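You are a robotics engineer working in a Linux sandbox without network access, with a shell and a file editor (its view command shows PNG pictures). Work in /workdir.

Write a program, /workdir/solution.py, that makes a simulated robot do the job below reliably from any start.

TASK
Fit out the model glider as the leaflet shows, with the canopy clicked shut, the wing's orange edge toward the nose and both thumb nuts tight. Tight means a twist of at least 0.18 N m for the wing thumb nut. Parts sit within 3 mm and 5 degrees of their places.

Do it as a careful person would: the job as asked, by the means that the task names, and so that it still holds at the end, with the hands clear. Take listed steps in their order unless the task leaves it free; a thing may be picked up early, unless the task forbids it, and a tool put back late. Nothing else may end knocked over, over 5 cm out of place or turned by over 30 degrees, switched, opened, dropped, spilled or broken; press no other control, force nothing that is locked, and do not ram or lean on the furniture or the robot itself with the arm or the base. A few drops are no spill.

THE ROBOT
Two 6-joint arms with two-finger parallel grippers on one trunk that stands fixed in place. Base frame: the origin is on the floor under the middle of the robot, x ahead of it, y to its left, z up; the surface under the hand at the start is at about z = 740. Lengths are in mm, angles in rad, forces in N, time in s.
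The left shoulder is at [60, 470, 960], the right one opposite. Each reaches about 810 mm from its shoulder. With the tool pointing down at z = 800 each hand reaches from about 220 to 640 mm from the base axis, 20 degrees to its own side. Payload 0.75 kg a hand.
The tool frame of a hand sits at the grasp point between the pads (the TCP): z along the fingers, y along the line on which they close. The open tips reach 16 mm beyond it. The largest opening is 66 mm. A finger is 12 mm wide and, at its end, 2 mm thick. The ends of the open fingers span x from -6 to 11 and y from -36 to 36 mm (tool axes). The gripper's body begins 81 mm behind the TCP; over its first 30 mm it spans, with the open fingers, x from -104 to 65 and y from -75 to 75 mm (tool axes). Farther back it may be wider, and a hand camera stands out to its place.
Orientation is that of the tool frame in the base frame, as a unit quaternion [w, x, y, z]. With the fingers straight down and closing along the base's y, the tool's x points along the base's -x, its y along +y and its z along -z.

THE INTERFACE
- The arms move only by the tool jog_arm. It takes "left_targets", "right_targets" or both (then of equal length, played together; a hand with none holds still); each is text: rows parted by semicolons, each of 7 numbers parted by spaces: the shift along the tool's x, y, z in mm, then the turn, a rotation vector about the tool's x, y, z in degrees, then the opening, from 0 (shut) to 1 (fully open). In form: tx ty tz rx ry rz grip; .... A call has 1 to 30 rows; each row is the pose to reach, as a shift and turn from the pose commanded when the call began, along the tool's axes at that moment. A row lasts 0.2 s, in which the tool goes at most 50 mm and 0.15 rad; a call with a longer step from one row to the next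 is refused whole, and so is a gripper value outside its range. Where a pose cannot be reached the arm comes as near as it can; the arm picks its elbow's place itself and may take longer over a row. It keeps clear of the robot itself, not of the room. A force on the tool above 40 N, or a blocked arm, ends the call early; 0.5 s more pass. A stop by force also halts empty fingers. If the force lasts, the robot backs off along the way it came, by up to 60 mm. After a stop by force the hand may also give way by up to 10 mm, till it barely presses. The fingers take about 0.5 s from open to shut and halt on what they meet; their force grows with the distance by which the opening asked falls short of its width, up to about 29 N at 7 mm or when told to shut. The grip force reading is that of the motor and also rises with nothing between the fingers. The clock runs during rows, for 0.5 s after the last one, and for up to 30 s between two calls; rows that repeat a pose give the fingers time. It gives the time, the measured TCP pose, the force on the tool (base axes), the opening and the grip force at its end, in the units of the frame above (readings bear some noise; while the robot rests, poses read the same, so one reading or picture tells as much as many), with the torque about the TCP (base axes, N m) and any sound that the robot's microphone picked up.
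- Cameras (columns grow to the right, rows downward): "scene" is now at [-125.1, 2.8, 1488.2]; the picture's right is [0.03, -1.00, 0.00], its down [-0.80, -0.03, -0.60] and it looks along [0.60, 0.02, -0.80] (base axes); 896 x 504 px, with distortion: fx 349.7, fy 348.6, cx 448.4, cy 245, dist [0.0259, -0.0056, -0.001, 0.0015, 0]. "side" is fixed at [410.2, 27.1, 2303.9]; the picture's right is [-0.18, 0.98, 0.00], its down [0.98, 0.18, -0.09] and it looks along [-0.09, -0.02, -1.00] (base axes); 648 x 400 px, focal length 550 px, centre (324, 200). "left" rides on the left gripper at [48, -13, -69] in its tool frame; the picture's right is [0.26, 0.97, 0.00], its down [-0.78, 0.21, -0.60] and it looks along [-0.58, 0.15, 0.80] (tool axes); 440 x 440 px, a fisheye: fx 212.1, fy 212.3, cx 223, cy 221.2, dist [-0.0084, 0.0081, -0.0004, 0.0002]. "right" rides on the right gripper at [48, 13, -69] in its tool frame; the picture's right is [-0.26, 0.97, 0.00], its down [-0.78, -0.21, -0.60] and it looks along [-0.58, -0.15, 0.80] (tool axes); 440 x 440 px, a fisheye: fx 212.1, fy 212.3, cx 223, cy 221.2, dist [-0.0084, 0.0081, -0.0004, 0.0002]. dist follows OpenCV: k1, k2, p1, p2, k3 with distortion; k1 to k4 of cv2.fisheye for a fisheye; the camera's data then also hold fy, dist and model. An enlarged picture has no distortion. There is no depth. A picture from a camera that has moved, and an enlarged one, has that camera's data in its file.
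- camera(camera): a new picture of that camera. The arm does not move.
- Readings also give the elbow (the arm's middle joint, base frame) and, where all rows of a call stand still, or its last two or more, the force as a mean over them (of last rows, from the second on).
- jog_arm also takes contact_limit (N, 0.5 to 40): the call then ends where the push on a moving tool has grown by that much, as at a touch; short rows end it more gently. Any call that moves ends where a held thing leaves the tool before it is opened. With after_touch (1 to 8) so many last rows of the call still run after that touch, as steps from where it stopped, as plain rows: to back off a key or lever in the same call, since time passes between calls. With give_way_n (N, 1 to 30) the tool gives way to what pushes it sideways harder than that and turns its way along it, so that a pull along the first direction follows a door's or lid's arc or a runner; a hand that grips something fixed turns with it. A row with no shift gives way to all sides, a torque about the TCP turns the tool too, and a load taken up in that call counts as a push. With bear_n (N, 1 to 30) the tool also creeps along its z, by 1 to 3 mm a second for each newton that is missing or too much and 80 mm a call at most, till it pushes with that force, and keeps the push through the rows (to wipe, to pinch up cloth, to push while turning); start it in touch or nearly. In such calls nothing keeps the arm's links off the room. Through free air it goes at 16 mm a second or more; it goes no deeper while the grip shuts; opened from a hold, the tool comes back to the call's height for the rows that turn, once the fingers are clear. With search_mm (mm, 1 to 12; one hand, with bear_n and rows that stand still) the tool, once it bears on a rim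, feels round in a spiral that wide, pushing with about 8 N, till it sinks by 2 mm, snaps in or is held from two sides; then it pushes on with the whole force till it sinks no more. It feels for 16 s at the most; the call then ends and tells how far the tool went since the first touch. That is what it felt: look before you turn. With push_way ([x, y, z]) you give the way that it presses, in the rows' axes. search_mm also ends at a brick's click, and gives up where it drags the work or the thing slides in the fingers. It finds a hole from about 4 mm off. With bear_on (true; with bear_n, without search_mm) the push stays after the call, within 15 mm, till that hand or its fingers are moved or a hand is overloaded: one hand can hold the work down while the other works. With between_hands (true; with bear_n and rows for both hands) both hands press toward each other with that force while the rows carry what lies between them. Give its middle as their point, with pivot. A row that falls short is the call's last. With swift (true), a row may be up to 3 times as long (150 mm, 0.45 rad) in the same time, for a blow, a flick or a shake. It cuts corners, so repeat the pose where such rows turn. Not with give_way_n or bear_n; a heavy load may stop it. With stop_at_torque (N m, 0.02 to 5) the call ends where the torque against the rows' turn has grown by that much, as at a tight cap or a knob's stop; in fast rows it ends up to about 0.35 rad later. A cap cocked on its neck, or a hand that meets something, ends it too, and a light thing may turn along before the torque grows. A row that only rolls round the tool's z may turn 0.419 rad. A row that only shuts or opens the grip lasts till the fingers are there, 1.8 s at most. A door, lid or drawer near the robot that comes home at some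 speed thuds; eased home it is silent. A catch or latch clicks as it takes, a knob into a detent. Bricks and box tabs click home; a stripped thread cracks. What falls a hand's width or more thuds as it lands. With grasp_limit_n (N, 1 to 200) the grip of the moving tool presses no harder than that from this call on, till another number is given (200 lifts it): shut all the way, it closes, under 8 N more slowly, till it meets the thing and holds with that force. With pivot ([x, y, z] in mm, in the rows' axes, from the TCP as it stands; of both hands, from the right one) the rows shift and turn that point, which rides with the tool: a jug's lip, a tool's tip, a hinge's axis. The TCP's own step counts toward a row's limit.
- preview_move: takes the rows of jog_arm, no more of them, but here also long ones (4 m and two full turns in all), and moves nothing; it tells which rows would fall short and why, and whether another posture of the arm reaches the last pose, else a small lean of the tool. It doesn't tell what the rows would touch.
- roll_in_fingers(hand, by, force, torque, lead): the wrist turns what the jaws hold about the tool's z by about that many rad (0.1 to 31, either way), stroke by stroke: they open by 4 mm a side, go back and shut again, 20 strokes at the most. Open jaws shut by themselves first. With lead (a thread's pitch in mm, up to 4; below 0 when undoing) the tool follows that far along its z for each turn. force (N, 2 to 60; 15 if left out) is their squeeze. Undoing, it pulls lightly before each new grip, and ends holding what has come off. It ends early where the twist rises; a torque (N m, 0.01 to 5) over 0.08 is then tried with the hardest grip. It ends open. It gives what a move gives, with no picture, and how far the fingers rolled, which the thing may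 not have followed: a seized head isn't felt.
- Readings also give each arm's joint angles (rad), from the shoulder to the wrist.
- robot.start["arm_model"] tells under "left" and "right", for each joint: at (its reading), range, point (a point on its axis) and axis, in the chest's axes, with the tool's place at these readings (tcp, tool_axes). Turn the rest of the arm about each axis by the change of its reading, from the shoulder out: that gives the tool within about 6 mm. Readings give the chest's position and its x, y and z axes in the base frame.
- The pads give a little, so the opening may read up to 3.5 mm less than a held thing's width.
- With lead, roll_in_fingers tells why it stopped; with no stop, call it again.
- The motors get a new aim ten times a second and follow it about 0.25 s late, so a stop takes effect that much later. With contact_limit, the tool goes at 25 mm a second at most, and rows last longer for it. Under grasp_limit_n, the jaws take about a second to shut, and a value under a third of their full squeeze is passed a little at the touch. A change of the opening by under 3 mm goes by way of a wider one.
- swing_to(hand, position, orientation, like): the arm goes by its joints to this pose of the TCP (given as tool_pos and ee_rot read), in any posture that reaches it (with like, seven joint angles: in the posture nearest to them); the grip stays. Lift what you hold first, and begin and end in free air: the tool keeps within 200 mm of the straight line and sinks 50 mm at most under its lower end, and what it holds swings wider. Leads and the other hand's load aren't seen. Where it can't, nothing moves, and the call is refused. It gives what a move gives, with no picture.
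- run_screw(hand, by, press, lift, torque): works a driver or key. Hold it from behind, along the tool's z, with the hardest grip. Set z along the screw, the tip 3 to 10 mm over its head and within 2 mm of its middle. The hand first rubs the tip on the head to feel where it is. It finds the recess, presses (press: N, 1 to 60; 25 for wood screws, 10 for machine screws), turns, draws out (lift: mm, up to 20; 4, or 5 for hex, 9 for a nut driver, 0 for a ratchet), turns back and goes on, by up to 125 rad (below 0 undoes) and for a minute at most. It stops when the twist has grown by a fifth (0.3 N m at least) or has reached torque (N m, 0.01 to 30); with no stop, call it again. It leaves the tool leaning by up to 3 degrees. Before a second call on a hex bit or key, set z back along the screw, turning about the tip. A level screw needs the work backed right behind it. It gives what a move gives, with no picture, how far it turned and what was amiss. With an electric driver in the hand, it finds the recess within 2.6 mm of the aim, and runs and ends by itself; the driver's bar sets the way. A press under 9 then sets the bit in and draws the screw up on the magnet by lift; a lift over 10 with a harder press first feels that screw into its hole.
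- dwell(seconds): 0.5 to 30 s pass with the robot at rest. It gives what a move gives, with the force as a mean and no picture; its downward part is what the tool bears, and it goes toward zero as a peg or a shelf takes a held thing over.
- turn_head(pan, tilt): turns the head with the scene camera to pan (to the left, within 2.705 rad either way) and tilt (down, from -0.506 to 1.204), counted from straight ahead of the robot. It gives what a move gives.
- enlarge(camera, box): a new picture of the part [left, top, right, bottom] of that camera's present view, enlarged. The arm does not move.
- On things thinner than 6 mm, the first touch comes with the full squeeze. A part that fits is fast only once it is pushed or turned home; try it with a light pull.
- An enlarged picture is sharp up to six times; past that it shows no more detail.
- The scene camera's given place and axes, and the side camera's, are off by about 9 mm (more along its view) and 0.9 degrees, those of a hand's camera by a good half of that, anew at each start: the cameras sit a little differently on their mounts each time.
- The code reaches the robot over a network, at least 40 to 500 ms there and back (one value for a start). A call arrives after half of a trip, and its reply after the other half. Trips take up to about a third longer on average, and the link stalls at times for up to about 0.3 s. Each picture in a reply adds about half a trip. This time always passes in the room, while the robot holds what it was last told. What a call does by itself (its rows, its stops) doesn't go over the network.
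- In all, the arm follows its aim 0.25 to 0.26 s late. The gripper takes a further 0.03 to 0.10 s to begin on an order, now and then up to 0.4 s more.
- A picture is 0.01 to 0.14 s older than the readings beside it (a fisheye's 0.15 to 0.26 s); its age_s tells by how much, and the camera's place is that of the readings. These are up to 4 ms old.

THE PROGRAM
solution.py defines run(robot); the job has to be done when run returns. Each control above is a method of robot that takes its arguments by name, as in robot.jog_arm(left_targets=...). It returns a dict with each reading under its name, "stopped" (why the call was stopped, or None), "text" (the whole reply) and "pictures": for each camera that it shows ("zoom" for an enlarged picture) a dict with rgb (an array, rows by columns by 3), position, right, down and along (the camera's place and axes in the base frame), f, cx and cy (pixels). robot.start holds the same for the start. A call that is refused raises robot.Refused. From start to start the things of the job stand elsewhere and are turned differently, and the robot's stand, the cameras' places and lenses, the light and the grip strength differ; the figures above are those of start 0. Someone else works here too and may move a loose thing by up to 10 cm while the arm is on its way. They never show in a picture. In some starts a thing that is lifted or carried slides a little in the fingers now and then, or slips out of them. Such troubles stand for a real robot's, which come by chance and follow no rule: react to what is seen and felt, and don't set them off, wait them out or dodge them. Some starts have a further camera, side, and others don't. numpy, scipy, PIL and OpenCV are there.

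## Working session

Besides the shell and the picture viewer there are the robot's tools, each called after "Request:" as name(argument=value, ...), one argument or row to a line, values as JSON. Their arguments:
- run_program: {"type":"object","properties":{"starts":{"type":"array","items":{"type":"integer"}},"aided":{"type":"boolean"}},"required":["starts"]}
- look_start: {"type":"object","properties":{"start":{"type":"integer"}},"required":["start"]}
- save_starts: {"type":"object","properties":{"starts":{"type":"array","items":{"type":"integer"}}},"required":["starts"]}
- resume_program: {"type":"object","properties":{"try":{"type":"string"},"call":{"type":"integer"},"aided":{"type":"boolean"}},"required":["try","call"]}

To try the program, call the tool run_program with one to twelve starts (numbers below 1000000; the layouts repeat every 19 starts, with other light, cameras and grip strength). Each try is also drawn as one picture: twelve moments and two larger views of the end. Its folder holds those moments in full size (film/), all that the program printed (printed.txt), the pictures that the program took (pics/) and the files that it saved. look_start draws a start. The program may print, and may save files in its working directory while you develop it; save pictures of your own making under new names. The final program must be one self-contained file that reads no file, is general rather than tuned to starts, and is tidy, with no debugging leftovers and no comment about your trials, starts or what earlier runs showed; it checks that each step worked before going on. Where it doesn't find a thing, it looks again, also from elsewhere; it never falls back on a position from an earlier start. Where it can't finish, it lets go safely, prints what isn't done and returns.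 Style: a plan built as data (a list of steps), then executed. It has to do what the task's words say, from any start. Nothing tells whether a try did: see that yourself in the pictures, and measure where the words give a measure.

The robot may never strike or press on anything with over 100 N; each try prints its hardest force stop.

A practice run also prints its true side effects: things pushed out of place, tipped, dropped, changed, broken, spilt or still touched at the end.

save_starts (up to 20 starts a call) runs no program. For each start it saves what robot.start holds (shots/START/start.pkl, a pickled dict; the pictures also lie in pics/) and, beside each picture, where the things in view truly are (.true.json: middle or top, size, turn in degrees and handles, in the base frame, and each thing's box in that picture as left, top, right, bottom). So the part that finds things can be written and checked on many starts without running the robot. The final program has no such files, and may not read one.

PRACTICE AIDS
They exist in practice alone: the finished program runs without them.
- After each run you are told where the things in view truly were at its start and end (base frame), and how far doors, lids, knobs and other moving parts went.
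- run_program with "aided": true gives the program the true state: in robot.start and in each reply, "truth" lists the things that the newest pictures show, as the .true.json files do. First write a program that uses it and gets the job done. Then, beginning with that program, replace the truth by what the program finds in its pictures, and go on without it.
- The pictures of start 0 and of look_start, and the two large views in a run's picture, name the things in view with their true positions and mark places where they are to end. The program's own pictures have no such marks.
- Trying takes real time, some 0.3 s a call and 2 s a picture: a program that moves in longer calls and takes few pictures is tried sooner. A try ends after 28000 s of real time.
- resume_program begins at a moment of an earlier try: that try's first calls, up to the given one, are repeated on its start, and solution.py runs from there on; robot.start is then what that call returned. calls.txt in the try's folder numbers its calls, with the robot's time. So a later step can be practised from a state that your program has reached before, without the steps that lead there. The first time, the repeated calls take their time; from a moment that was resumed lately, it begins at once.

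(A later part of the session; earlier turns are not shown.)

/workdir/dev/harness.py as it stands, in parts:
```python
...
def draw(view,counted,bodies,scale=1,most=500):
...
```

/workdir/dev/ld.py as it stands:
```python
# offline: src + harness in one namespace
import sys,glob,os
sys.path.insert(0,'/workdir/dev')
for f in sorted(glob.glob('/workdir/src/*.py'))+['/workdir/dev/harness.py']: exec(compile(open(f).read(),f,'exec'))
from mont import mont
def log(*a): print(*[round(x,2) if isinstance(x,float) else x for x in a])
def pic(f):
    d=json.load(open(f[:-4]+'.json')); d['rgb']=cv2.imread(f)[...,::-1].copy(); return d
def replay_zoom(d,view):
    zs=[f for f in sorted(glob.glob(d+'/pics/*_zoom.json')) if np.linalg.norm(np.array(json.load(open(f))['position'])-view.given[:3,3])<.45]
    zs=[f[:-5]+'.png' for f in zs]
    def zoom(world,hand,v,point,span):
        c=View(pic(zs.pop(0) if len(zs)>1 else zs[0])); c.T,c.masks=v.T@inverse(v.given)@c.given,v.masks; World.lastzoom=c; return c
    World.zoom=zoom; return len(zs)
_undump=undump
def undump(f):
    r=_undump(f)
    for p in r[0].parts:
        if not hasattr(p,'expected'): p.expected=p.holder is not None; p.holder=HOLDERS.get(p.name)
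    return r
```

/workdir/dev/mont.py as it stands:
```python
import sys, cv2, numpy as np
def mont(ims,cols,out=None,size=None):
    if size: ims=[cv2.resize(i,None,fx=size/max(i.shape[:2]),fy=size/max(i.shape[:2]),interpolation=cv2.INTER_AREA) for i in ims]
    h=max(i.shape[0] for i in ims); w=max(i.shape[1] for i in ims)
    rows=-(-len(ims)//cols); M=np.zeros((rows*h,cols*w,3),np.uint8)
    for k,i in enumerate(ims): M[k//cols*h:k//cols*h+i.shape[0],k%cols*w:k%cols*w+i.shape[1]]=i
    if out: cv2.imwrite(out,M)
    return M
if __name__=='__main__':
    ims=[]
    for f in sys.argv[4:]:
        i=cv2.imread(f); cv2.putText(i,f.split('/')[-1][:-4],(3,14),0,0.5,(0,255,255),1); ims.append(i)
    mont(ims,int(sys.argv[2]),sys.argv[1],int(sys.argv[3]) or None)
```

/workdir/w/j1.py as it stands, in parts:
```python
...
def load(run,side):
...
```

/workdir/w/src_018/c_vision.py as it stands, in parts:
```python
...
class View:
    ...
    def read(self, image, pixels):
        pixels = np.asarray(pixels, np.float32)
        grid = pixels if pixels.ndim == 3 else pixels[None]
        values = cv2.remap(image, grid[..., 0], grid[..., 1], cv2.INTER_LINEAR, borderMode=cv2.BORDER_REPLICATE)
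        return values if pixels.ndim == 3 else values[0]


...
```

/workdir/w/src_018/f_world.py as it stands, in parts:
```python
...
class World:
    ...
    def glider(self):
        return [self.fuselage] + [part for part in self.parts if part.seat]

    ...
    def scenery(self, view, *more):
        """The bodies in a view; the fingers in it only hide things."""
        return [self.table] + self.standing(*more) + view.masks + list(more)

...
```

View /workdir/w/t.png

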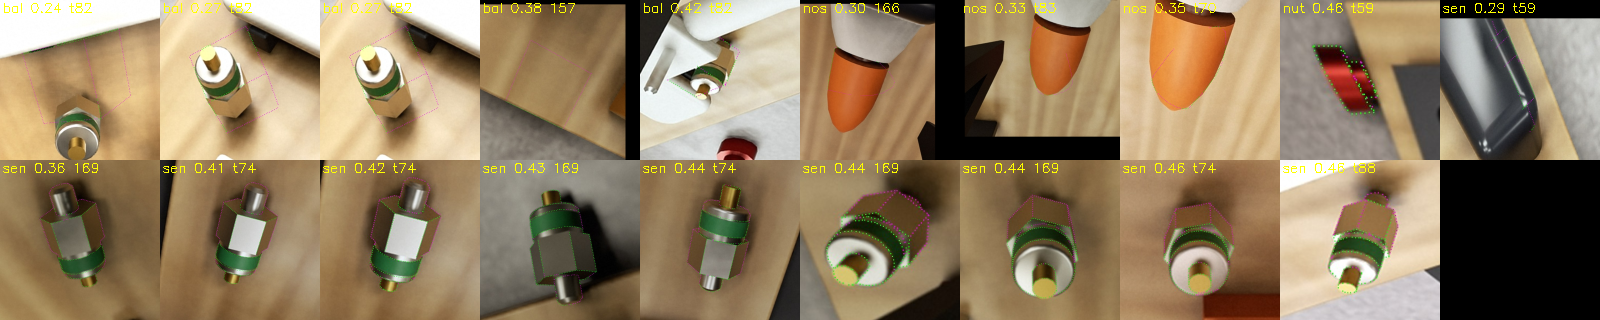

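```bash
cd /workdir; cat > w/x2.py <<'EOF'
exec(open('/workdir/dev/ld.py').read())
ims=[]
for n in (855,861):
    w,s,v,_=undump(f'runs/021_start153/ck/seen{n:04d}.pkl')
    ims.append(draw(v,[w.board]+w.glider(),w.scenery(v),1.5 if 0 else 2)); print(v.T[:3,3],v.T[:3,2])
cv2.imwrite('w/t.png',cv2.resize(np.hstack(ims),None,fx=.75,fy=.75,interpolation=cv2.INTER_AREA))
C=pickle.load(open('runs/021_start153/calls.pkl','rb'))
for n,f,k,r in C[850:862]: print(n,f,str(k)[-150:],r.get('t'),r.get('right_tool_pos'),r.get('stopped'))
EOF
python3 w/x2.py
```

```text
[ 10.65 -33.74 295.16] [-0.37 -0.32 -0.87]
[ 13.74 -31.2  309.56] [-0.35 -0.32 -0.88]
851 jog_arm 0; -17.809 15.500 -7.996 -0.661 -0.219 1.683 0.000; -20.404 17.651 -9.148 -0.755 -0.251 1.924 0.000; -20.404 17.651 -9.148 -0.755 -0.251 1.924 0.000'} 1482.1 [515.5, -56.6, 814.5] None
852 jog_arm {'right_targets': '0.000 0.000 0.000 0.000 0.000 0.000 1.000'} 1483.1 [515.0, -56.9, 813.9] None
853 jog_arm 7 1.000; 8.958 0.449 -46.423 -0.502 0.293 0.348 1.000; 9.890 -0.655 -55.926 -0.611 0.372 0.361 1.000; 10.441 -2.227 -65.447 -0.622 0.368 0.400 1.000'} 1486.0 [511.6, -59.4, 868.3] None
854 jog_arm -16.787 -90.873 -5.106 -4.238 23.636 1.000; -85.262 -29.069 -111.937 -6.801 -5.003 29.640 1.000; -85.262 -29.069 -111.937 -6.801 -5.003 29.640 1.000'} 1488.1 [481.8, -163.1, 963.2] None
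855 camera {'camera': 'right'} None None None
856 jog_arm {'left_targets': '-2.200 -1.560 1.337 0.117 0.187 0.057 1.000; -2.200 -1.560 1.337 0.117 0.187 0.057 1.000'} 1518.7 [485.5, -163.1, 972.0] None
857 jog_arm {'left_targets': '0.000 0.000 0.000 0.000 0.000 0.000 1.000'} 1519.5 [485.5, -163.1, 972.1] None
858 jog_arm argets': '0.001 -1.884 1.801 0.114 -0.243 -0.219 1.000; -0.012 -3.771 3.598 0.227 -0.487 -0.438 1.000; -0.012 -3.771 3.598 0.227 -0.487 -0.438 1.000'} 1520.7 [484.9, -163.3, 972.4] None
859 jog_arm {'right_targets': '0.000 0.000 0.000 0.000 0.000 0.000 1.000'} 1521.5 [484.9, -163.3, 972.4] None
860 jog_arm {'right_targets': '4.890 0.131 -1.765 0.021 -0.463 -0.250 1.000; 4.890 0.131 -1.765 0.021 -0.463 -0.250 1.000'} 1522.8 [485.9, -160.5, 976.9] None
861 camera {'camera': 'right'} None None None
862 jog_arm 179 -112.525 1.385 -3.797 -103.239 1.000; -312.420 40.037 -114.470 1.933 -3.941 -110.758 1.000; -330.698 31.816 -115.577 2.524 -4.024 -118.276 1.000'} 1527.7 [351.3, -468.1, 1063.9] None
```

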